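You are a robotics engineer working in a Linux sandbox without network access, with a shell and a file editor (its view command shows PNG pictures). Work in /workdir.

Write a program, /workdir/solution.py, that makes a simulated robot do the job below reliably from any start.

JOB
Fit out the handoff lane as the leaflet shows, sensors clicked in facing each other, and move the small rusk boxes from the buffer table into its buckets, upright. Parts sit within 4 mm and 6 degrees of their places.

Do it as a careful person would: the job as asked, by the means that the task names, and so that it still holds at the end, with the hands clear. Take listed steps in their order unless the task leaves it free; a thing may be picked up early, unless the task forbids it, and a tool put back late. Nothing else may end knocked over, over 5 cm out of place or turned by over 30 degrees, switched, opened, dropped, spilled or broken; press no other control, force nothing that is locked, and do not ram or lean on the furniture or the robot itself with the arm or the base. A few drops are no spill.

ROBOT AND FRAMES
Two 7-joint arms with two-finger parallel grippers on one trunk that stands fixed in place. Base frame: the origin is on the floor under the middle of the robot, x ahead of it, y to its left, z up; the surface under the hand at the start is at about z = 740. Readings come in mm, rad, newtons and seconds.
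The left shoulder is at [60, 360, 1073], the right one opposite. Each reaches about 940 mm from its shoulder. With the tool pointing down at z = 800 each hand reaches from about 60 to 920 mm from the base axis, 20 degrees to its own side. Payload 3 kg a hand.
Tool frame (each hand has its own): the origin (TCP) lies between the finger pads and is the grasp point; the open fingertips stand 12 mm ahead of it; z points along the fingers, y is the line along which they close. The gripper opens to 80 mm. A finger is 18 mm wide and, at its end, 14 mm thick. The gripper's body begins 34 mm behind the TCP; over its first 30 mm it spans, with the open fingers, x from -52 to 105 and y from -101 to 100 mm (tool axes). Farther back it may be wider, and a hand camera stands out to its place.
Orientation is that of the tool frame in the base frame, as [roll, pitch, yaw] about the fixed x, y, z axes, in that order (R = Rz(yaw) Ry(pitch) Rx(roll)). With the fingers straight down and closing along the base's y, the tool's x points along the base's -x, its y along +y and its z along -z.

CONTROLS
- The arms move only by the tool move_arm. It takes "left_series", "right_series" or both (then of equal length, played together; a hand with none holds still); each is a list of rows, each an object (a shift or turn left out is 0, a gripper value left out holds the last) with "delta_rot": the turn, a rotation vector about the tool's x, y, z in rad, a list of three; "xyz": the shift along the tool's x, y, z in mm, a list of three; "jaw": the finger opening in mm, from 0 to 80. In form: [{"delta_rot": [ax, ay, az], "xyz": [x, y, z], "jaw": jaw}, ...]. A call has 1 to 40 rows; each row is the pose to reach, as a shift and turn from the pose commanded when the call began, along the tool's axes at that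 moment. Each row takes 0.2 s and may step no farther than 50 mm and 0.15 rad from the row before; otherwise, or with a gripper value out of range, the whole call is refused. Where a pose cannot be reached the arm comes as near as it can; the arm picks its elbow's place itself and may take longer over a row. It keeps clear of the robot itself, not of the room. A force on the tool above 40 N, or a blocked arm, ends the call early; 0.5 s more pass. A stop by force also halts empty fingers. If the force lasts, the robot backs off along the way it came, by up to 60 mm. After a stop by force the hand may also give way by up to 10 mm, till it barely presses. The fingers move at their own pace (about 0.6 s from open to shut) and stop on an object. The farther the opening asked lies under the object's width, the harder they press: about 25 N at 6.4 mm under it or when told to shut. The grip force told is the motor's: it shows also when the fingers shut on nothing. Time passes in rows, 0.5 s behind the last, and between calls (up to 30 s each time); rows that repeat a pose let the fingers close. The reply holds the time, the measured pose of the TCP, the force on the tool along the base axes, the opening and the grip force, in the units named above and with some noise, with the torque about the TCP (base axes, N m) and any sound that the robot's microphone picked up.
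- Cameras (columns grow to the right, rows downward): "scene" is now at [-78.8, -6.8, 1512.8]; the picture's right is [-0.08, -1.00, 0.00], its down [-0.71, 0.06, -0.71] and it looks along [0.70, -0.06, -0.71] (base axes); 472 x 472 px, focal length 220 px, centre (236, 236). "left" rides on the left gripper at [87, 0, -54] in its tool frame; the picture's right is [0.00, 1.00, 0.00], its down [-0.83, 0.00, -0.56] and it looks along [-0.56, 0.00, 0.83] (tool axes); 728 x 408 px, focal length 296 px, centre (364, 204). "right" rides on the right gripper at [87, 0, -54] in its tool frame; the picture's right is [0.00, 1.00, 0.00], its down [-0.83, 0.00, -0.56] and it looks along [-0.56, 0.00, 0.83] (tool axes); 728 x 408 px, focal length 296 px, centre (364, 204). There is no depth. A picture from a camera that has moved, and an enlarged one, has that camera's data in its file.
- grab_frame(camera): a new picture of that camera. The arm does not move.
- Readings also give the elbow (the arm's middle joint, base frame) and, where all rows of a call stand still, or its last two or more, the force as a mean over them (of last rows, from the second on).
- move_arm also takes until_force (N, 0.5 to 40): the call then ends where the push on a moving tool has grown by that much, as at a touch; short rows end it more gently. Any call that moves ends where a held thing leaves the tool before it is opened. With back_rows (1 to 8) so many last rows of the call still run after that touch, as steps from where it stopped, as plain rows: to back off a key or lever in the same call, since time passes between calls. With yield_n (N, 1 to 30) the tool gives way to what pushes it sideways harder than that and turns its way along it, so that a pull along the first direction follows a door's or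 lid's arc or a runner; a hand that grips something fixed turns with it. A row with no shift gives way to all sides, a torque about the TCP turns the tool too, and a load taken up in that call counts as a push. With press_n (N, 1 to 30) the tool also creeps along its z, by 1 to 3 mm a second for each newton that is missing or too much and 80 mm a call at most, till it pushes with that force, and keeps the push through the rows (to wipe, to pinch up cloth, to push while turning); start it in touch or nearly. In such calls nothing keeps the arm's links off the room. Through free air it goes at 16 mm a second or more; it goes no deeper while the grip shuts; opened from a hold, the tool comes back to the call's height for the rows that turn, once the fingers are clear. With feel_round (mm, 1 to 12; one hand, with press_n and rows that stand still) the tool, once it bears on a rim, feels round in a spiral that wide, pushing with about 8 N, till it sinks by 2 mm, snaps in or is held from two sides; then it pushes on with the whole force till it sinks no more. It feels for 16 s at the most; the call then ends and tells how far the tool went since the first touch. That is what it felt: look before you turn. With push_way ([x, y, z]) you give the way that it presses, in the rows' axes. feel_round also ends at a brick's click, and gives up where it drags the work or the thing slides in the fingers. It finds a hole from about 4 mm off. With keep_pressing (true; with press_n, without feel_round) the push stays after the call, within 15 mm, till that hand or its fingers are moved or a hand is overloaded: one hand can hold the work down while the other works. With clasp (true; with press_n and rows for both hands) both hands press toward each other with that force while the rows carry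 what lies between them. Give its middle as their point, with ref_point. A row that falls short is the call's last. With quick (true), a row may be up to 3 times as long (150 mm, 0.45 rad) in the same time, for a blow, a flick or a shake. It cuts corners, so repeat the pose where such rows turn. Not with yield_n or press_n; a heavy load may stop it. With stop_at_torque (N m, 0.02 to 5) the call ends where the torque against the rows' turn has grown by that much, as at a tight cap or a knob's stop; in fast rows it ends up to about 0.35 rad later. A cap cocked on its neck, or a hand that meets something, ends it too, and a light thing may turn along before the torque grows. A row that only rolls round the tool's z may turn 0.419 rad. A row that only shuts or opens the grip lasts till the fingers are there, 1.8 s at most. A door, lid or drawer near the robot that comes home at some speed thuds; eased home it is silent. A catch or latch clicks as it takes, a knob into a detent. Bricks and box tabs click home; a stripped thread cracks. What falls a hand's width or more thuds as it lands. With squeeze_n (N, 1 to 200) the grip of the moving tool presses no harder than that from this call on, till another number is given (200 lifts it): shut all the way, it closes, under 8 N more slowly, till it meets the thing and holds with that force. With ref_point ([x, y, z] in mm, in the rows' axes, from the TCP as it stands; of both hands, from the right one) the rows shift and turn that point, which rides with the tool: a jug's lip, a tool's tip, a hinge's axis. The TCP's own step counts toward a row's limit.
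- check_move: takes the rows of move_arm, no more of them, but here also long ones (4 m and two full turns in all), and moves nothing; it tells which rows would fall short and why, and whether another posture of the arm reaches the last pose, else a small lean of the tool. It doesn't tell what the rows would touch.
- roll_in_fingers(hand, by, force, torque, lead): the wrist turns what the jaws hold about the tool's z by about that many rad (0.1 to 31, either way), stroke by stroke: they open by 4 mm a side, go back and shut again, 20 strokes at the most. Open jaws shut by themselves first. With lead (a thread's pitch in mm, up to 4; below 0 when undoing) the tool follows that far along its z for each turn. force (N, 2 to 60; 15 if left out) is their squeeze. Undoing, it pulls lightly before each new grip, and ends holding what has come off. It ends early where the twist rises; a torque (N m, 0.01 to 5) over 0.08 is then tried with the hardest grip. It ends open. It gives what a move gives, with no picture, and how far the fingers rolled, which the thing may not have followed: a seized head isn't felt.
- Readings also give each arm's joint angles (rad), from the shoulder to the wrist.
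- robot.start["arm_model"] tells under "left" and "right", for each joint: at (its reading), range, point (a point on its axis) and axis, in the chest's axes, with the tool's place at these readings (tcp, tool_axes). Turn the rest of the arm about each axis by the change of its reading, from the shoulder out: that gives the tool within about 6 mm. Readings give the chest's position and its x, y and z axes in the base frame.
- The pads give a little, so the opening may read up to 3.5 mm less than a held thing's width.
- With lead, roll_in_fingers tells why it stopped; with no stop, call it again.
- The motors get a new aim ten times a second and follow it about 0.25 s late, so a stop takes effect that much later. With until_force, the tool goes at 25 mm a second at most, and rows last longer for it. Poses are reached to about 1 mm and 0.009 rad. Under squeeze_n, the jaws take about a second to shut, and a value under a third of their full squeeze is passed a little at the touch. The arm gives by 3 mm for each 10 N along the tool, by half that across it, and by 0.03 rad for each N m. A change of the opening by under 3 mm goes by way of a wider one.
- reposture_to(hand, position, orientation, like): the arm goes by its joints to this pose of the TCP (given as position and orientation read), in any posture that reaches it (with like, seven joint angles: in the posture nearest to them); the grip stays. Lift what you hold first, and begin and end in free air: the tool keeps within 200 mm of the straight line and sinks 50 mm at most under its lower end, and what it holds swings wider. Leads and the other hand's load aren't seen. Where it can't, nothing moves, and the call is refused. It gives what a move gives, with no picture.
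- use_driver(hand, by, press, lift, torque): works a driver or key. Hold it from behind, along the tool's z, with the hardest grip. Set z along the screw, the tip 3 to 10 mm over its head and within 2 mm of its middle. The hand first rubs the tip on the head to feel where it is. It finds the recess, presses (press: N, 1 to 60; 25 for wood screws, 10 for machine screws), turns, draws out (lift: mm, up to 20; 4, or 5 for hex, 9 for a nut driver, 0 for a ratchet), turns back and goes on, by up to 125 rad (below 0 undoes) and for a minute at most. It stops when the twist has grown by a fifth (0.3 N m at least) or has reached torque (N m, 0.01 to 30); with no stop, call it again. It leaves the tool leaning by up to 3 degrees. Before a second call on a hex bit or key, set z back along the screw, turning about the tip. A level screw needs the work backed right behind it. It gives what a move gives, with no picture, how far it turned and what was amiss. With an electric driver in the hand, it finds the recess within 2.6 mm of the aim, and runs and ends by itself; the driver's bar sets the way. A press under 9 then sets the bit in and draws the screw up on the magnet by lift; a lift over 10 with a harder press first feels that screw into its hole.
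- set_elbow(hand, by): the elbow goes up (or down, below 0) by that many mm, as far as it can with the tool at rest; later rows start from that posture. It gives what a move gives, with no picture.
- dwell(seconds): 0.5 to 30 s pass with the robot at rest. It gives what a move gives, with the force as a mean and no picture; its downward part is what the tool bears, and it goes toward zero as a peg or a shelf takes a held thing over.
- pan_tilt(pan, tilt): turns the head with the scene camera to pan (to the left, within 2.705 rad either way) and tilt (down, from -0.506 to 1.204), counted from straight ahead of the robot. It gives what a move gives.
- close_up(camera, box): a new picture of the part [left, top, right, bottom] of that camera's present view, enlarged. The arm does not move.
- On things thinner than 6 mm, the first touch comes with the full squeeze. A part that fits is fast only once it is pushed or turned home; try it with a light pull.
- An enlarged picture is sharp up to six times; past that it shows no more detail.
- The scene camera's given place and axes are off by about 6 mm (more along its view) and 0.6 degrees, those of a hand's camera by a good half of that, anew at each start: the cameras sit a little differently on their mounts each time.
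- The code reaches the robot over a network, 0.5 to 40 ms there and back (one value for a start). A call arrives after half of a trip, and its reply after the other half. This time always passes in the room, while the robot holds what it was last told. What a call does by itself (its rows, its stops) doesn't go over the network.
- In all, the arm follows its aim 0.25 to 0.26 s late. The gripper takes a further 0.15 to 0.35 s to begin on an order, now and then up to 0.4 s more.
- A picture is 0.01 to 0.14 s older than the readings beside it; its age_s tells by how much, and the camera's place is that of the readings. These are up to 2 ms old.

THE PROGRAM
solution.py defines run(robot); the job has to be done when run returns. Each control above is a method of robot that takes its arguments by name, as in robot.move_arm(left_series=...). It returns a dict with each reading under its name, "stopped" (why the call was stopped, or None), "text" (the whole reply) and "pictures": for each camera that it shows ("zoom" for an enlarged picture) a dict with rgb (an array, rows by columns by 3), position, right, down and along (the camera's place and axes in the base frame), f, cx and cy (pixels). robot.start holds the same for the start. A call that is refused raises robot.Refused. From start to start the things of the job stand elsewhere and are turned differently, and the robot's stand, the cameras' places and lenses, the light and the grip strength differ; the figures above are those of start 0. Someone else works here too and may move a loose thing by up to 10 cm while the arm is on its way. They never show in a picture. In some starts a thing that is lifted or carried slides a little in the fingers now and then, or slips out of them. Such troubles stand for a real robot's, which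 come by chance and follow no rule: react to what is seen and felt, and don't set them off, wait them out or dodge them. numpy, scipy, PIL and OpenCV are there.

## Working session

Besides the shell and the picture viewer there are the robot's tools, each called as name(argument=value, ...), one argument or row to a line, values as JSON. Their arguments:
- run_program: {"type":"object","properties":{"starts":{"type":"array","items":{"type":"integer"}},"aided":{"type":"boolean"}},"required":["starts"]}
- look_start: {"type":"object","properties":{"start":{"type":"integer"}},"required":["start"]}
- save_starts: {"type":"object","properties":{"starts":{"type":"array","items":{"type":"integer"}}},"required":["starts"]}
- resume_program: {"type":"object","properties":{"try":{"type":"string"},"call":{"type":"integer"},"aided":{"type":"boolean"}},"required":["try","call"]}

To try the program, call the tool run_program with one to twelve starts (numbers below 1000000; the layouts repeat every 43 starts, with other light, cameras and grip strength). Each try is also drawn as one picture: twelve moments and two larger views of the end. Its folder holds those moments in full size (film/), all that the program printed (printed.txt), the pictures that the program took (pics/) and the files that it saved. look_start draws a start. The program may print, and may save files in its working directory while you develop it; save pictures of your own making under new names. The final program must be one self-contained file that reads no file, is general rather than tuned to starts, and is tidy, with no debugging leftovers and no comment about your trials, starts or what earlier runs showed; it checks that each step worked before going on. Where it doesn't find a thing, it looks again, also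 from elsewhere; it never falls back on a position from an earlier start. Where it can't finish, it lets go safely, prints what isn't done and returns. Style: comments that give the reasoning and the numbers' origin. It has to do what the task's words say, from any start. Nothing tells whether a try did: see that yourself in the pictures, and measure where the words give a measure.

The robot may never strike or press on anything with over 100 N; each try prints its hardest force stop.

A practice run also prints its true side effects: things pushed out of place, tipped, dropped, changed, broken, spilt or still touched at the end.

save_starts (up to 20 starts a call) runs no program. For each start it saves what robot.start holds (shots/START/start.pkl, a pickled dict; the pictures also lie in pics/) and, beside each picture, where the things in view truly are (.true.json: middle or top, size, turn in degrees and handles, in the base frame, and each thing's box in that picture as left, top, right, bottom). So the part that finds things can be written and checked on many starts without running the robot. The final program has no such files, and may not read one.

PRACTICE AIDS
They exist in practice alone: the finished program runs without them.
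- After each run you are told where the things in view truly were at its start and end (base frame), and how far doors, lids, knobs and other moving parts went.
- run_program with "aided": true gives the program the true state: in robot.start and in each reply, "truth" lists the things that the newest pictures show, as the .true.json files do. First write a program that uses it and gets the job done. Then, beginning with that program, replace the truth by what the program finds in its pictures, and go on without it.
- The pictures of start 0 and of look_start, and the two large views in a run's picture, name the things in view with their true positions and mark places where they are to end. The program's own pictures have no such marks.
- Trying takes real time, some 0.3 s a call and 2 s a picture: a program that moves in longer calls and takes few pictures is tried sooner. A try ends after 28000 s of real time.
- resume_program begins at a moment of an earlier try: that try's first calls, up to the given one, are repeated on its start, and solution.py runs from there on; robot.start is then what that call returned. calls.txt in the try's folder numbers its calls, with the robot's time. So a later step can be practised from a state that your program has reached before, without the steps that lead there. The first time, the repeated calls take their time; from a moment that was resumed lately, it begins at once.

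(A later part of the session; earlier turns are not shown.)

```bash
cd /workdir && wc -l src/*.py dev/*.py && cat src/a_geometry.py src/b_models.py
```

```text
   144 src/a_geometry.py
   233 src/b_models.py
   353 src/c_vision.py
   195 src/d_arm.py
   141 src/e_cell.py
   258 src/f_survey.py
   171 src/g_plan.py
   161 src/h_handle.py
    90 src/i_job.py
    32 dev/ba0.py
    47 dev/base.py
    13 dev/build.py
    21 dev/chaos.py
     9 dev/ed.py
    22 dev/fits.py
   117 dev/geo.py
    50 dev/load.py
    21 dev/m1.py
    63 dev/m10.py
    18 dev/m11.py
    22 dev/m12.py
    24 dev/m13.py
    11 dev/m14.py
    15 dev/m15.py
    14 dev/m16.py
    21 dev/m17.py
    12 dev/m18.py
    32 dev/m2.py
    18 dev/m3.py
    10 dev/m4.py
     9 dev/m5.py
    38 dev/m6.py
    26 dev/m7.py
    16 dev/m8.py
    25 dev/m9.py
    12 dev/mont.py
    45 dev/off.py
    41 dev/rec.py
    11 dev/show.py
  1746 dev/sol.py
     7 dev/t1.py
    27 dev/t2.py
    18 dev/t3.py
    12 dev/t4.py
    22 dev/tex.py
    22 dev/tum.py
     7 dev/txt.py
    36 dev/x1.py
    25 dev/x2.py
    23 dev/x3.py
    55 dev/x4.py
    38 dev/x5.py
  4599 total
"""Fits out the handoff lane as its leaflet shows and fills the buckets with rusk boxes.

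The program finds the lane, calibrates both hand cameras on it, reads the leaflet and
maps the loose parts. Then it fills the places one by one in the leaflet's order: it plans
a grip that is free at both ends, looks at the part just before taking it, measures it
in the fingers, sets it down under a force guard and checks it in a picture.

Lengths are in mm and angles in rad. Poses are 4 x 4 matrices (or stacks of them) in the
lane frame: its origin is on the floor under the middle of the belt's studs, x points to
the machine, y to the left and z up.
"""
import itertools
from collections import Counter, namedtuple

import cv2
import numpy as np
from numpy.linalg import inv, norm
from scipy.spatial.transform import Rotation

# --------------------------------------------------------------------------- geometry

X, Y, Z = np.eye(3)
CORNERS = np.array(list(itertools.product((-1.0, 1.0), repeat=3)))


def pose(position=(0, 0, 0), turn=(0, 0, 0)):
    """The pose with this position and rotation vector; either may be a stack."""
    position, turn = np.broadcast_arrays(np.array(position, float), np.array(turn, float))
    poses = np.zeros(position.shape[:-1] + (4, 4))
    matrices = Rotation.from_rotvec(turn.reshape(-1, 3).copy()).as_matrix()
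    poses[..., :3, :3] = matrices.reshape(position.shape + (3,))
    poses[..., :3, 3] = position
    poses[..., 3, 3] = 1
    return poses


def raised(frame, by):
    return pose(np.multiply.outer(by, Z)) @ frame


def turn_of(poses):
    """The rotation vector of a pose, or those of a stack."""
    return Rotation.from_matrix(poses[..., :3, :3].copy()).as_rotvec()


def apply(frames, points):
    """Points given in a frame, or in each of a stack, as seen from outside it."""
    origins = frames[..., None, :3, 3] if frames.ndim > 2 else frames[:3, 3]
    return np.asarray(points, float) @ frames[..., :3, :3].swapaxes(-1, -2) + origins


def unit(vectors):
    return vectors / np.maximum(norm(vectors, axis=-1, keepdims=True), 1e-9)


def dot(a, b):
    return np.sum(a * b, axis=-1)


def wrapped(angle, middle=0.0):
    return (angle - middle + np.pi) % (2 * np.pi) - np.pi + middle


def ramp(value, zero, one):
    """Rises from 0 at `zero` to 1 at `one`; these may come in either order."""
    return np.clip((value - zero) / (one - zero), 0, 1)


class Solids:
    """A set of cuboids, given by their poses and half sizes."""

    def __init__(self, poses, halves):
        self.poses = np.reshape(poses, (-1, 4, 4))
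        self.halves = np.reshape(halves, (-1, 3))

    @classmethod
    def spanning(cls, *spans):
        """Cuboids along the axes, each as (x from, to, y from, to, z from, to)."""
        spans = np.array(spans, float).reshape(-1, 3, 2)
        return cls(pose(spans.mean(2)), np.ptp(spans, axis=2) / 2)

    def __add__(self, other):
        return Solids(np.vstack([self.poses, other.poses]), np.vstack([self.halves, other.halves]))

    def moved(self, frames):
        """A copy of the set at each of these poses."""
        frames = np.reshape(frames, (-1, 1, 4, 4))
        return Solids(frames @ self.poses, np.tile(self.halves, (len(frames), 1)))

    def corners(self):
        return apply(self.poses, CORNERS * self.halves[:, None])

    def bounds(self):
        reach = dot(abs(self.poses[:, :3, :3]), self.halves[:, None])
        return self.poses[:, :3, 3] - reach, self.poses[:, :3, 3] + reach

    def ending(self, low, high):
        """Those cuboids whose tops lie between these heights."""
        tops = self.bounds()[1][:, 2]
        chosen = (tops > low) & (tops < high)
        return Solids(self.poses[chosen], self.halves[chosen])

    def gaps(self, other, far):
        """Each cuboid's distance from the other set, up to `far`; overlaps count below 0.

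        It is the widest gap along the 15 separating axes, so it never overstates.
        """
        (low, high), (other_low, other_high) = self.bounds(), other.bounds()
        near = np.ones((len(low), len(other_low)), bool)
        for k in range(3):
            near &= low[:, k, None] < other_high[:, k] + far
            near &= high[:, k, None] > other_low[:, k] - far
        i, j = np.nonzero(near)
        back = self.poses[i, :3, :3].swapaxes(1, 2)
        theirs = (back @ other.poses[j, :3, :3]).swapaxes(1, 2)
        offset = back @ (other.poses[j, :3, 3] - self.poses[i, :3, 3])[..., None]
        ours = np.broadcast_to(np.eye(3), theirs.shape)
        crossed = np.cross(ours[:, :, None], theirs[:, None]).reshape(-1, 9, 3)
        crossed[dot(crossed, crossed) < 1e-6] = X
        axes = np.concatenate([ours, theirs, unit(crossed)], axis=1)
        apart = (abs(axes @ offset) - abs(axes) @ self.halves[i, :, None]
                 - abs(axes @ theirs.swapaxes(1, 2)) @ other.halves[j, :, None])
        gaps = np.full(len(low), float(far))
        np.minimum.at(gaps, i, apart.max(axis=(1, 2)))
        return gaps

    def gaps_at(self, frames, other, far=25):
        """The whole set's distance from the other one at each of these poses."""
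        gaps = self.moved(frames).gaps(other, far)
        return gaps.reshape(np.shape(frames)[:-2] + (len(self.poses),)).min(-1)

    def hide(self, eye, points, grow=0.0):
        """Which points the cuboids, grown by so much all round, hide from the eye."""
        axes = self.poses[:, :3, :3]
        start = (eye - self.poses[:, None, :3, 3]) @ axes
        rays = (points - eye) @ axes + 1e-9
        halves = self.halves[:, None] + grow
        first, second = (-halves - start) / rays, (halves - start) / rays
        enter, leave = np.minimum(first, second).max(2), np.maximum(first, second).min(2)
        return ((enter < leave) & (enter < 1) & (leave > 0)).any(0)


NOTHING = Solids(np.zeros((0, 4, 4)), np.zeros((0, 3)))
POINT = Solids(pose(), (0, 0, 0))


# ------------------------------------------------------------- the cell and its parts
# The sizes were measured in calibrated hand-camera pictures. The lane, the machine, the
# sensor holder and the buffer table are built onto one bench; the leaflet stands loose.

BENCH, BELT = 740.0, 780.0            # heights; the buffer table is level with the belt
ROWS = (117.0, 39.0, -39.0, -117.0)   # x of the pairs of studs, from the machine end on
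RAIL_Y, RAIL_Z = 87.0, 814.0          # the rails lie on the shoulders of four posts
SOCKET_X, SOCKET_Y, SOCKET_Z = -117.0, 122.0, 820.0
TENON = 13.0                          # by so much a sensor's foot goes into its socket
BENCH_AREA = (-445, 400, -695, 695)
BUFFER_AREA = (-162, 162, 188, 450)
LANE_AREA = (-160, 160, -100, 100)
HOLDER_AREA, HOLDER_FLOOR = (145, 185, -460, -360), 745.0   # a sensor may stand in one of its slots
BUCKET_FLOOR = 11.0
BOX_PITCH = 41.0                      # from box to box in a bucket

STUDS = [(x, y) for x in ROWS for y in (40, -40)]
POSTS = [(x, y) for x in (90, -90) for y in (RAIL_Y, -RAIL_Y)]
SOCKETS = [(SOCKET_X, y) for y in (SOCKET_Y, -SOCKET_Y)]


def column(x, y, half_x, half_y, bottom, top):
    return x - half_x, x + half_x, y - half_y, y + half_y, bottom, top


MACHINE = Solids.spanning((161, 500, -153, 153, BENCH, 1016), (185, 500, -125, 125, 1016, 1150))
FIXTURES = MACHINE + Solids.spanning(
    (*BENCH_AREA, 600, BENCH), (*LANE_AREA, BENCH, BELT), (*BUFFER_AREA, BENCH, BELT),
    # the sensor holder, in three blocks with its two slots between them
    *(column(165, y, 20, half, BENCH, 757) for y, half in ((-367, 7), (-410, 24), (-453, 7))),
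    *(column(*at, 3.5, 3.5, BELT, 788) for at in STUDS),
    *(column(*at, 7, 7, BELT, RAIL_Z) for at in POSTS),
    *(column(*at, 3, 3, RAIL_Z, 832) for at in POSTS),
    *(column(*at, 17, 14, BENCH, SOCKET_Z - TENON) for at in SOCKETS),
    *(column(x, y + wall, 17, 4.3, BENCH, SOCKET_Z) for x, y in SOCKETS for wall in (9.7, -9.7)))

# The hand behind the fingers, in the tool frame.
PALM = Solids.spanning(
    (-19, 19, -102, 102, -64, -34), (-32, 32, -104, 104, -110, -64),   # gripper body
    (-52, -29, -16, 16, -79, -43),                                     # its plug
    (-46, 46, -46, 46, -300, -107), (-30, 30, -90, 0, -150, -110),     # wrist
    (19, 85, -8, 8, -100, -68),                                        # camera stalk
) + Solids.spanning((-13, 13, -13, 13, -13, 13)).moved(pose((93, 0, -65.5), Y * -0.6))
CAMERA = pose((86.7, 0, -53.7), Y * -0.5971) @ pose(turn=Z * np.pi / 2)  # as designed
PAD_HALF, PAD_TIP, PAD_HEEL = 9.0, 12.0, -5.0
OPENING = 6.0   # the least by which the fingers open wider than a part, to pass it


def fingers(jaw):
    """Both fingers at this opening: 14 mm thick at the tip, slanting out to 26 mm."""
    tiers = ((PAD_HALF, 16.5, 4, PAD_TIP), (10, 21, -8, 4), (10.5, 26, -34, -8))
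    return Solids.spanning(*(
        column(0, side * (jaw + thick) / 2, half, thick / 2, back, front)
        for half, thick, back, front in tiers for side in (1, -1)))


def hand(jaw):
    return PALM + fingers(jaw)


def line(start, end, spacing=5.0):
    """Samples of a straight edge, as pairs of point and direction; corners are left out."""
    start, along = np.array(start, float), np.subtract(end, start)
    count = int(np.clip(norm(along) / spacing, 3, 30))
    points = start + along * (np.arange(count)[:, None] + 0.7) / (count + 0.4)
    return np.stack([points, np.tile(unit(along), (count, 1))], axis=1)


def ring(x, y, z, radius, count=12):
    """Samples of a level circle."""
    turns = pose(turn=np.outer(np.arange(count) * 2 * np.pi / count, Z))
    return np.stack([turns[:, :3, 0] * radius + (x, y, z), turns[:, :3, 1]], axis=1)


def outline(span, spacing=5.0):
    """Samples of the edges of a cuboid, or of a rectangle where the span is flat."""
    corners = sorted(set(itertools.product(*np.reshape(span, (3, 2)))))
    return np.vstack([line(a, b, spacing) for a, b in itertools.combinations(corners, 2)
                      if np.count_nonzero(np.subtract(a, b)) == 1])


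def surface(span, count=4):
    """A grid of points on each face of a cuboid, or on a rectangle where the span is flat."""
    span = np.reshape(span, (3, 2)).astype(float)
    inner = [np.linspace(low, high, 2 * count + 1)[1::2] for low, high in span]
    points = [point for k in range(3) if np.all(np.delete(np.ptp(span, axis=1), k) > 0)
              for point in itertools.product(*inner[:k], span[k], *inner[k + 1:])]
    return np.unique(points, axis=0)


# The lane's edges: the sockets' rims and mouths are sharp; the belt's sides and slat joints
# are only good to half a millimetre.
SOCKET_EDGES = np.vstack([outline(column(*at, *halves, SOCKET_Z, SOCKET_Z), 2)
                          for at in SOCKETS for halves in ((17, 14), (8.5, 5.4))])
LANE_EDGES = np.vstack([SOCKET_EDGES] + [line((-150, y, BELT), (150, y, BELT)) for y in (69, -69)]
                       + [line((x, -65, BELT), (x, 65, BELT), 14) for x in range(-130, 131, 26)])

# The leaflet leans back by 30 degrees. Its frame lies on the bench under the middle of its
# last panel, FROM ABOVE, which shows the finished lane at a scale of 0.316.
SHEET = pose(turn=Y * np.radians(30))   # the print is this frame's plane x = 0
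SHEET_EDGES = np.vstack(
    [outline((0, 0, -59.7, 361.3, 5, 306))]
    + [line((0, y, 14), (0, y, 275)) for y in np.linspace(-49.7, 352.3, 5)]
    + [line((0, -49.7, z), (0, 352.3, z)) for z in (14, 144.5, 275)])
STAND = Solids.spanning((0, 60, -65, 365, 0, 312)).moved(SHEET)


def on_plan(xs, ys):
    """Where the leaflet's plan shows these points of the lane, in the leaflet's frame."""
    return apply(SHEET, [(0, 0.316 * y, 71 + 0.316 * x) for x in xs for y in ys])


class Kind:
    """A kind of part. Its frame has the origin under its middle as it stands upright.

    core: the span of its main cuboid; spans: its whole shape, if that is more
    faces: (axis, span, cost) for each slab that the pads can take between them
    patches: (colour, span) of what is painted or printed on it
    marks: points of which one must show when it is held, to fix its place in the hand
    alike: the axes about which half a turn leaves it looking the same
    rounding: the radius of its core's edges
    """

    def __init__(self, name, colour, core, faces, spans=None, edges=(), patches=(), marks=None,
                 alike=(Z,), rounding=0.0):
        self.name, self.colour = name, colour
        self.core = Solids.spanning(core)
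        self.middle = self.core.poses[0, :3, 3]
        self.solids = Solids.spanning(*(spans or [core]))
        own = outline(core, 3 if rounding > 1 else 5)
        self.edges = np.vstack([own, *edges])
        self.radii = rounding * (np.arange(len(self.edges)) < len(own))
        self.patches = [(colour, core), *patches]
        self.paint = {shade: [surface(span, 6) for other, span in self.patches if other == shade]
                      for shade, _ in self.patches}
        self.marks = np.array([(*mark, 1) for mark in marks or [self.middle]], float)
        # Half turns about its middle: those that change nothing, and those that only its
        # details tell apart.
        self.twins, self.flips = (pose(self.middle, np.pi * np.array([0 * X, *axes])) @ pose(-self.middle)
                                  for axes in (alike, (X, Y, Z)[:4 // (len(alike) + 1) - 1]))
        self.grips, self.widths, self.costs = map(
            np.concatenate, zip(*(self.grips_on(*face) for face in faces)))
        # How it can rest on each of its sides, with its middle over the origin; upright first.
        sides = pose(turn=np.pi / 2 * np.array([0 * X, X, -X, Y, -Y, 2 * X])) @ pose(-self.middle)
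        self.rests = [raised(side, -self.solids.moved(side).bounds()[0][:, 2].min()) for side in sides]

    def edges_from(self, eye, among):
        """Where the chosen edges show from this point. A rounded edge shows where the line of
        sight grazes it, less the bit that is lost in shade, or else along its middle."""
        points, along, radii = self.edges[among, 0], self.edges[among, 1], self.radii[among, None]
        outward = np.sign(points - self.middle) * (1 - abs(along))
        across = unit(np.cross(along, points - eye))
        side = dot(across, outward)[:, None]
        bulge = np.where(abs(side) >= 1, 0.87 * np.sign(side) * across, unit(outward))
        return np.stack([points + radii * (bulge - outward), along], axis=1)

    def grips_on(self, axis, span, cost):
        """Tool poses that hold this slab, with its width and what speaks against each.

        They come from a grid of points on its face, closer together near the borders, and of
        directions in its plane.
        """
        span = np.reshape(span, (3, 2)).astype(float)
        middle, halves = span.mean(1), np.ptp(span, axis=1) / 2
        inward = np.array([0, 3, 6, 10, 14, 19, 40, 60, 80, 95, 110])
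        ticks = [half - inward[inward < half - 2] for half in halves]
        ticks = [np.unique(np.r_[0, tick, -tick]) for tick in ticks]
        ticks[axis] = [0]
        points = middle + np.array(list(itertools.product(*ticks)))
        level = pose(turn=np.multiply([(Z, -Z), (0 * Z, 2 * Z), (X, -X)][axis], np.pi / 2))
        leans = pose(turn=np.outer(np.radians(np.arange(0, 360, 7.5)), Y))
        tools = (pose(points)[:, None, None] @ level[:, None] @ leans).reshape(-1, 4, 4)

        pads = apply(tools, surface((-PAD_HALF, PAD_HALF, 0, 0, PAD_HEEL, PAD_TIP), 5))
        depth = np.delete(halves - abs(pads - middle), axis, axis=2).min(2)
        cover = (depth > 0).mean(1)
        in_camera = self.marks @ inv(tools @ CAMERA)[:, :3].swapaxes(1, 2)
        in_sight = (abs(in_camera[..., :2]) < in_camera[..., 2:] * (1.1, 0.6)).all(2).any(1)
        # Nearer to the part than some 25 mm the camera shows nothing sharp.
        usable = (cover > 0.45) & in_sight & (POINT.gaps_at(tools @ CAMERA, self.solids, 30) > 27)
        usable[usable] = hand(2 * halves[axis] + OPENING).gaps_at(tools[usable], self.solids, 3) > 2
        # A pad well inside the face forgives a slide; a grip over the middle does not sag.
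        lever = norm((tools[:, :3, 3] - self.middle)[:, :2], axis=1)
        costs = cost + 2 * (1 - cover) + 1.5 * ramp(depth.mean(1), 14, 0) + lever / 40
        return tools[usable], np.full(usable.sum(), 2 * halves[axis]), costs[usable]


def box_kind(colour):
    """Bold print tells which way is up: the name on the lid (the bottom is blank), the name
    high on the front and back, and the barcode low on the sides."""
    core = (-24, 24, -20, 20, 0, 75)
    prints = [(-8, 8, -14, 14, 75, 75), *((x, x, -14, 14, 53, 60) for x in core[:2]),
              *((-20, 20, y, y, 11, 21) for y in core[2:4])]
    return Kind(colour + " box", colour, core, [(0, core, 0), (1, core, 0)],
                patches=[("print", span) for span in prints], rounding=0.6)


def bucket_kind():
    """Its walls are 3.5 mm thick and chamfered over their top 3 mm; two holes take the studs."""
    core = (-28.5, 28.5, -65, 65, 0, 33)
    sides = [column(x, 0, 1.75, 65, BUCKET_FLOOR, 33) for x in (26.75, -26.75)]
    ends = [column(0, y, 28.5, 1.75, BUCKET_FLOOR, 33) for y in (63.25, -63.25)]
    faces = [(0, core, 0)] + [(0, side, 0) for side in sides] + [(1, end, 0) for end in ends]
    edges = [outline(column(0, 0, 25, 61.5, z, z)) for z in (30, BUCKET_FLOOR)]
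    edges += [ring(0, y, z, 4.25) for y in (40, -40) for z in (0, BUCKET_FLOOR)]
    return Kind("bucket", "grey", core, faces, [core[:5] + (BUCKET_FLOOR,)] + sides + ends, edges)


def rail_kind():
    core = (-130, 130, -8, 8, 0, 20)
    holes = [(x, 0, z) for x in (90, -90) for z in (0, 20)]   # they go right through
    return Kind("rail", "green", core, [(1, core, 0), (2, core, 0)],
                edges=[ring(*hole, 3.5, 20) for hole in holes], marks=holes, alike=(X, Y, Z))


def sensor_kind(name, colour, core, front, patches, edges):
    """A sensor looks along its x; `front` is its lens or plate, and it stands on a tenon."""
    tenon = (-5, 5, -8, 8, 0, TENON)
    thickened = (core[0], front[1], *core[2:])
    return Kind(name, colour, core, [(1, core, 0), (0, thickened, 1.5)], [core, front, tenon],
                [outline(tenon[:4] + (0.5, TENON), 2), *edges], patches, alike=(), rounding=1.8)


BOXES = {colour: box_kind(colour) for colour in ("red", "yellow", "blue")}
BUCKET, RAIL = bucket_kind(), rail_kind()
LAMP, PLATE = (1, 9, -9, 9, 57.8, 57.8), (7.9, 7.9, -15, 15, 24, 60)
EYE = sensor_kind("eye", "black", (-10, 10, -15, 15, TENON, 57), (10, 11.5, -9, 9, 33, 52),
                  [("red", LAMP), ("red", (11.5, 11.5, -6, 6, 36, 48))],
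                  [outline(LAMP, 2), ring(0, 42.4, 11.5, 9.3, 20)[..., [2, 0, 1]]])
REFLECTOR = sensor_kind("reflector", "orange", (-7, 7, -18, 18, TENON, 63), (7,) + PLATE[1:],
                        [("grey", PLATE)], [outline(PLATE, 2)])
```

```bash
cd /workdir && cat src/c_vision.py
```

```text
# ----------------------------------------------------------------------------- vision

# Hue (middle and half width, degrees) and least saturation of the printed colours, wide
# enough for the cameras' colour casts and for faces in shade.
HUES = {"red": (2, 14, 0.5), "orange": (22, 11, 0.55), "yellow": (42, 12, 0.6),
        "green": (135, 25, 0.35), "blue": (221, 14, 0.45)}


class View:
    """A picture, its camera's pose, and the fingers that cover a part of it."""

    def __init__(self, picture, camera, cover=NOTHING):
        self.rgb = np.asarray(picture["rgb"], np.float32)
        self.focal = picture["f"]
        self.centre = np.array([picture["cx"], picture["cy"]]) - 0.5   # as a pixel's index
        self.size = np.array(self.rgb.shape[1::-1])
        self.camera, self.cover = camera, cover
        self.layers = {}

    @property
    def eye(self):
        return self.camera[:3, 3]

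    def pixels(self, points, frame=None):
        """Where points fall in the picture; those behind the camera fall far outside it."""
        local = apply(inv(self.camera) if frame is None else frame, points)
        depth = local[..., 2:]
        return np.where(depth > 10, local[..., :2] / np.maximum(depth, 10) * self.focal
                        + self.centre, -1e4)

    def inside(self, pixels, margin=3):
        return ((pixels > margin) & (pixels < self.size - 1 - margin)).all(-1)

    def shows(self, points, others=NOTHING):
        """Which points are in the picture and hidden neither by the fingers nor by `others`."""
        return (self.inside(self.pixels(points)) & ~self.cover.hide(self.eye, points, 1.0)
                & ~others.hide(self.eye, points, -0.4))

    def tones(self, blur):
        """The picture blurred by about so many pixels, and lifted so that the grain in dark
        places does not pass for contrast."""
        blur = 0.6 * 1.5 ** round(np.log(max(blur / 0.6, 1)) / np.log(1.5))
        if blur not in self.layers:
            self.layers[blur] = cv2.GaussianBlur(self.rgb, (0, 0), blur) + 25
        return self.layers[blur]

    def colour(self, name):
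        """How much each pixel has this colour, from 0 to 1."""
        if name not in self.layers:
            smooth = cv2.GaussianBlur(self.rgb, (0, 0), 0.8) + 2
            hue, saturation, value = cv2.split(cv2.cvtColor(smooth, cv2.COLOR_RGB2HSV))
            if name in HUES:
                middle, width, least = HUES[name]
                off = abs((hue - middle + 180) % 360 - 180)
                share = ramp(off, width + 3, width - 3) * ramp(saturation, least - 0.1, least)
            elif name == "belt":   # bluer than the steel that fills most of the picture
                blueness = np.log(smooth[..., 2] / smooth[..., 0])
                share = (ramp(blueness - np.median(blueness), 0.08, 0.2)
                         * ramp(saturation, 0.55, 0.45))
            elif name == "black":
                share = ramp(value, 75, 50)
            else:
                share = ramp(saturation, 0.45, 0.3) * ramp(value, 35, 55)
            self.layers[name] = share.astype(np.float32)
        return self.layers[name]

    def paint(self, colour, points):
        """How far a patch through these points has this colour, or "print", and its area in the
        picture, less the blurred border."""
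        pixels = self.pixels(points).astype(np.float32)
        if len(pixels) < 9:
            return 0.0, 0.0
        narrow, wide = sorted(cv2.minAreaRect(pixels)[1])
        if colour == "print":   # bold print makes the tones vary by 0.25 to 0.7, plain card by 0.03
            share = 3 * norm(np.log(sample(self.tones(0.6), pixels[None])[0]).std(0))
        else:
            share = sample(self.colour(colour), pixels[None]).mean()
        return share, wide * max(narrow - 2, 0)

    def clear(self):
        """1 where the picture shows the room, 0 where it shows the fingers."""
        if "clear" not in self.layers:
            mask = np.ones(self.rgb.shape[:2], np.float32)
            for corners in self.pixels(self.cover.corners()):
                cv2.fillConvexPoly(mask, cv2.convexHull(corners.astype(np.int32)), 0)
            self.layers["clear"] = cv2.erode(mask, np.ones((9, 9)), borderValue=0)
        return self.layers["clear"]

    def edginess(self, points, directions):
        """How well edges through these points and along these directions show, up to 1."""
        if "edges" not in self.layers:
            self.layers["edges"] = edge_field(self.tones(0.6), 1.3) * self.clear()[..., None]
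        pixels = self.pixels(points)
        u, v = np.moveaxis(unit(self.pixels(points + directions) - pixels), -1, 0)
        field = sample(self.layers["edges"], pixels)
        return np.maximum(field[..., 0] * (v * v - u * u) - field[..., 1] * 2 * u * v, 0)

    def segments(self, channel):
        """The straight edges in one colour channel, as the lines of sight to their two ends."""
        grey = cv2.normalize(np.log(self.tones(0.6)[..., channel]), None, 0, 255, cv2.NORM_MINMAX, cv2.CV_8U)
        ends = cv2.createLineSegmentDetector().detect(grey)[0].reshape(-1, 2, 2)
        ends = ends[(norm(ends[:, 0] - ends[:, 1], axis=1) > 10) & sample(self.clear(), ends).any(1)]
        rays = np.dstack([(ends - self.centre) / self.focal, np.ones(ends.shape[:2])])
        return rays @ self.camera[:3, :3].T


def sample(layer, pixels, how=cv2.INTER_LINEAR):
    """A layer's values at a 2-D array of pixels."""
    return cv2.remap(layer, pixels.astype(np.float32), None, how, borderMode=cv2.BORDER_REPLICATE)


def edge_field(tones, blur):
    """The edges in a picture as vectors of twice their normal's angle, so that texture averages
    to nothing. All that are clearly steeper than the grain (0.015 a pixel) have length 1."""
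    gx, gy = (cv2.Sobel(np.log(tones + 1), -1, *order, scale=1 / 8) for order in ((1, 0), (0, 1)))
    along, skew, power = (cv2.GaussianBlur(layer.mean(2), (0, 0), blur)
                          for layer in (gx * gx - gy * gy, 2 * gx * gy, gx * gx + gy * gy))
    return np.dstack([along, skew]) / (power[..., None] + 0.015 ** 2)


def rectangles(views, area, height, size, colour, cell=2.0, count=12):
    """Likely places of a level rectangle at this height, best first, as (score, pose).

    Every view is laid onto that plane, where only edges that really lie in it coincide.
    """
    margin = max(size) / 2 + 4 * cell
    xs, ys = (np.arange(low - margin, high + margin, cell / 2) for low, high in (area[:2], area[2:]))
    plane = np.dstack([*np.meshgrid(xs, ys), np.full((len(ys), len(xs)), height)])
    total = np.zeros(plane.shape[:2] + (4,), np.float32)
    for view in views:
        pixels = view.pixels(plane)
        layers = np.dstack([edge_field(sample(view.tones(0.6), pixels), 1.2),
                            sample(view.colour(colour), pixels), np.ones(plane.shape[:2])])
        total += layers * sample(view.clear(), pixels)[..., None]
    maps = (total[..., :3] / np.maximum(total[..., 3:], 1))[::2, ::2]

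    long, short = (max(2, round(side / cell)) for side in size)
    half = int(norm(maps.shape[:2]) / 2)
    middle = (np.array(maps.shape[1::-1]) - 1) / 2
    found = []
    for angle in np.linspace(0, np.pi, int(np.clip(1.5 * max(long, short), 24, 90)), False):
        turn = pose(turn=Z * angle)[:2, :2]
        warp = np.c_[turn, middle - turn @ (half, half)]
        turned = cv2.warpAffine(maps, warp, (2 * half, 2 * half),
                                flags=cv2.INTER_LINEAR | cv2.WARP_INVERSE_MAP)
        across = turned[..., 0] * float(np.cos(2 * angle)) + turned[..., 1] * float(np.sin(2 * angle))
        ends, flanks = cv2.blur(across, (1, short | 1)), cv2.blur(-across, (long | 1, 1))
        sides = [np.roll(layer, way * round(side / cell / 2), axis)
                 for layer, side, axis in ((ends, size[0], 1), (flanks, size[1], 0)) for way in (1, -1)]
        filled = cv2.blur(turned[..., 2], (long | 1, short | 1))
        score = (sum(sides) + np.minimum.reduce(sides)) / 5 * np.minimum(filled / 0.6, 1)
        for row, col in np.argwhere((score > 0.2) & (score == cv2.dilate(score, np.ones((7, 7))))):
            x, y = warp @ (col, row, 1) * cell + (xs[0], ys[0])
            if area[0] < x < area[1] and area[2] < y < area[3]:
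                found.append((float(score[row, col]), x, y, angle))
    best = []
    for score, x, y, angle in sorted(found, reverse=True):
        if len(best) < count and all(norm(at[:2, 3] - (x, y)) > min(size) / 2 for _, at in best):
            best.append((score, pose((x, y, height), Z * angle)))
    return best


def strange_edges(views, known, count=400):
    """Straight edges over the bench that belong to nothing known, as pairs of ends, best first.

    Any two segments in two views span an edge; the other views tell which of these are real.
    Every colour here stands out against steel in the red or the blue channel.
    """
    edges = []
    for channel in (0, 2):
        seen = [(view.eye, view.segments(channel)) for view in views]
        for (eye, rays), (other_eye, other_rays) in itertools.permutations(seen, 2):
            normals, other_normals = (unit(np.cross(r[:, 0], r[:, 1])) for r in (rays, other_rays))
            i, j = np.nonzero(abs(normals @ other_normals.T) < 0.99)   # flatter cuts are unsure
            depths = (other_normals[j] @ (other_eye - eye))[:, None] / dot(rays[i], other_normals[j, None])
            ends = eye + rays[i] * depths[..., None]
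            # Seen from the other camera, the edge's middle must lie between that segment's ends.
            sides = np.cross(other_rays[j], (ends.mean(1) - other_eye)[:, None])
            edges.append(ends[(dot(sides[:, 0], sides[:, 1]) < 0)
                              & ((ends[..., 2] > BENCH + 3) & (ends[..., 2] < BELT + 170)).all(1)])
    edges = np.vstack(edges)
    along = edges[:, 1] - edges[:, 0]
    points = edges[:, :1] + np.linspace(0.1, 0.9, 8)[:, None] * along[:, None]
    support = np.mean([view.edginess(points, unit(along)[:, None]) for view in views], axis=(0, 2))
    order = np.argsort(-support * np.minimum(norm(along, axis=1), 50) ** 0.25)[:10 * count]
    gaps = POINT.gaps_at(pose(points[order, ::3]), known, 5)
    return edges[order[(gaps.min(1) > -3) & (gaps.max(1) > 4)][:count]]


def tumbled(kind, views, edges, known, count=6):
    """Likely poses of a part that lies any way up, best first; they tell only how its core lies.

    Each edge is tried as each edge of the core, from either end and rolled in steps of 15
    degrees. The best of those poses are then shaken into better ones.
    """
    halves = kind.core.halves[0]
    outlines = outline(np.c_[-halves, halves].ravel(), max(halves) / 4)
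    outward = np.sign(outlines[:, 0]) * (1 - abs(outlines[:, 1]))

    def scores(poses):
        points, along = apply(poses, outlines[:, 0]), outlines[:, 1] @ poses[:, :3, :3].swapaxes(1, 2)
        inside = apply(poses, CORNERS * halves * 0.6)
        edginess = paint = 0.0
        for view in views:
            eyes = (view.eye - poses[:, None, :3, 3]) @ poses[:, :3, :3]
            facing = ((eyes - outlines[:, 0]) * outward > 0).any(2)
            edginess += (view.edginess(points, along) * facing).sum(1) / (facing.sum(1) + 1)
            paint += sample(view.colour(kind.colour), view.pixels(inside)).mean(1)
        return edginess * paint

    def best(poses, count):
        rated = np.concatenate([scores(poses[k:k + 4000]) for k in range(0, len(poses), 4000)])
        poses = poses[np.argsort(-rated)[:20 * count]]
        return poses[Solids(pose(), halves - 3).gaps_at(poses, known, 1) > -1][:count]

    edges = np.vstack([edges, edges[:, ::-1]])
    along = edges[:, 1] - edges[:, 0]
    frames = pose(edges[:, 0], np.outer(np.arctan2(along[:, 1], along[:, 0]), Z)) @ pose(
        turn=np.outer(-np.arcsin(unit(along)[:, 2]), Y))
    rolls = pose(turn=np.outer(np.radians(np.arange(0, 360, 15)), X))
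    poses = []
    for order in itertools.permutations(range(3)):
        lay = pose(halves[list(order)])
        lay[:3, :3] = np.eye(3)[list(order)]
        lay[:3, :3] *= np.linalg.det(lay)
        fitting = abs(norm(along, axis=1) / halves[order[0]] - 1.3) < 0.9   # 20 to 110 % of that edge
        poses.append((frames[fitting, None] @ rolls @ lay).reshape(-1, 4, 4))
    poses = best(np.vstack(poses), 200) if sum(map(len, poses)) else []
    random, found = np.random.default_rng(0), []
    while len(poses) and len(found) < count:
        near = norm(poses[:, :3, 3] - poses[0, :3, 3], axis=1) < 0.25 * max(halves)
        group, poses = poses[near][:10], poses[~near]
        for shift in (3, 2, 1.5, 1):
            shakes = pose(random.normal(0, shift, (60, 3)), random.normal(0, shift, (60, 3)) / norm(halves - np.diag(halves), axis=1))
            group = best(np.vstack([group, (group[:, None] @ shakes).reshape(-1, 4, 4)]), 10)
        found.append(group[0] @ pose(-kind.middle))
    return found


def crossings(view, pixels, normals, reach, keep=5):
    """The strongest edges that cross each normal within `reach` pixels of its point: their
    offsets along it and their weights, from 0 to 1."""
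    step = max(0.5, reach / 30)
    offsets = step * np.arange(-int(reach / step) - 5, int(reach / step) + 6)
    lines = pixels[:, None] + offsets[:, None] * normals[:, None]
    sideways = normals[:, None, ::-1] * (1, -1) * max(1.2, step)
    profile = sum(sample(view.tones(step), lines + k * sideways, cv2.INTER_CUBIC) for k in (-1, 0, 1))
    slope = norm(profile[:, 2:] - profile[:, :-2], axis=2)
    before, here, after = slope[:, :-2], slope[:, 1:-1], slope[:, 2:]
    contrast = norm((profile[:, 3:-1] - profile[:, 1:-3]) / profile[:, 2:-2], axis=2)
    weights = contrast ** 2 / (contrast ** 2 + 0.05 ** 2) * ((here >= before) & (here > after))
    summits = offsets[2:-2] + step * (before - after) / np.minimum(2 * (before - 2 * here + after), -1e-6)
    best = np.argsort(-weights, axis=1)[:, :keep]
    return np.take_along_axis(summits, best, 1), np.take_along_axis(weights, best, 1)


def align(views, edges, frames, guess, spread):
    """Finds the unknowns that lay a model's edges onto those in the pictures.

    edges: for each view, the samples that it shows
    frames(unknowns): for each view, the model's pose in the camera's frame
    spread: how far each unknown may be from the guess (one standard deviation)
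    Returns the unknowns and, for each sample, how well it is borne out (0 to 1).

    Each sample has several candidate edges, so the search is by sampling (cross-entropy),
    which is not caught by print or by the second edge of a thin wall; least squares on the
    edges that it settled on gives the last tenths of a millimetre.
    """
    def project(unknowns, shift=0.0):
        return [view.pixels(samples[:, 0] + shift * samples[:, 1], frame)
                for view, samples, frame in zip(views, edges, frames(unknowns))]

    def agreement(offsets, tolerance):
        misses = ((offsets[..., None] - marks) / tolerance[:, None]).astype(np.float32)
        return weights / (1 + misses * misses)

    pixels = project(guess)
    normals = [unit(ahead - at)[:, ::-1] * (1, -1) for at, ahead in zip(pixels, project(guess, 0.1))]
    slopes = np.stack([dot(np.vstack(project(guess + nudge / 100)) - np.vstack(pixels), np.vstack(normals))
                       for nudge in np.diag(spread)], axis=1) * 100
    # An edge is found to half a pixel, and the models are true to a quarter of a millimetre.
    finest = np.concatenate([np.maximum(0.5, 0.25 * view.focal / apply(frame, samples[:, 0])[:, 2])
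                             for view, samples, frame in zip(views, edges, frames(guess))])
    reaches = np.split(2.5 * norm(slopes, axis=1) + 3 * finest, np.cumsum([len(e) for e in edges]))
    marks, weights = map(np.vstack, zip(*(
        crossings(view, at, normal, np.percentile(reach, 80))
        for view, at, normal, reach in zip(views, pixels, normals, reaches))))

    random = np.random.default_rng(0)
    mean, scatter = np.zeros(len(spread)), np.eye(len(spread))
    some = random.permutation(len(slopes))[:400]
    for _ in range(12):
        wobble = np.sqrt(dot(slopes @ scatter, slopes))
        if np.all(wobble < finest):
            break
        tries = random.multivariate_normal(mean, scatter, 400)
        misses = (((tries @ slopes[some].T)[..., None] - marks[some])
                  / np.hypot(finest, wobble / 3)[some, None]).astype(np.float32)
        scores = (weights[some] / (1 + misses * misses)).max(2).mean(1) - 0.002 * dot(tries, tries)
        best = tries[np.argsort(-scores)[:20]]
        mean, scatter = best.mean(0), 0.25 * scatter + np.cov(best.T)
    for widen in (2, 2, 1.5, 1.5, 1, 1, 1):
        fits = agreement(slopes @ mean, finest * widen)
        chosen = np.take_along_axis(marks, fits.argmax(1)[:, None], 1)[:, 0]
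        # Neighbouring samples share their errors, so some ten of them count as one.
        trust = slopes.T * fits.max(1) ** 2 / finest ** 2 / 10
        mean = np.linalg.solve(trust @ slopes + np.eye(len(mean)), trust @ chosen)
    return guess + mean * spread, agreement(slopes @ mean, finest * 1.5).max(1)


# evidence: how well the pose is borne out, from 0 to 1. weight: how much it explains, which
# tells the better one of two readings of the same thing.
Fit = namedtuple("Fit", "pose evidence weight")
PAINTED = 0.6   # the share of its colour that a patch shows at least; the rest is print and marks


def fit(kind, guess, views, spread, others, pivot=None, scale=1.0):
    """Fits a part to these views.

    `spread` holds the three shifts and three turns by which the guess may be off, along
    and about the axes of `pivot` (if left out: the lane's axes at the part's middle).
    `scale` tells how far the part is squeezed along each of its axes.
    """
    pivot = pose(apply(guess, kind.middle)) if pivot is None else pivot

    def placed(change):
        return pivot @ pose(change[:3], change[3:]) @ inv(pivot) @ guess

    def shown(view, points):
        at = placed(change)
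        return view.shows(apply(at, points), others + kind.solids.moved(at))

    change = np.zeros(6)
    for narrowing in (1, 0.25):
        sights = [(view, kind.edges_from(apply(inv(placed(change)), view.eye), shown(view, kind.edges[:, 0])))
                  for view in views]
        sights = [(view, edges * scale) for view, edges in sights if len(edges) > len(kind.edges) / 12]
        if not sights:
            return Fit(guess, 0.0, 0.0)
        views, edges = zip(*sights)
        change, agreement = align(
            views, edges, lambda change: [inv(view.camera) @ placed(change) for view in views],
            change, narrowing * np.array(spread, float))
    paints = []
    for colour, patches in kind.paint.items():
        seen = [view.paint(colour, apply(placed(change), points[shown(view, points)]))
                for view in views for points in patches]
        shares, areas = zip(*seen, (PAINTED, 30))   # a patch that hardly shows has no say
        paints.append(np.average(shares, weights=areas) / PAINTED)
    # Chance alone bears an edge out to about 0.3.
    return Fit(placed(change), agreement.mean() * min(1, *paints), np.sum(agreement - 0.3) * np.prod(paints))
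```

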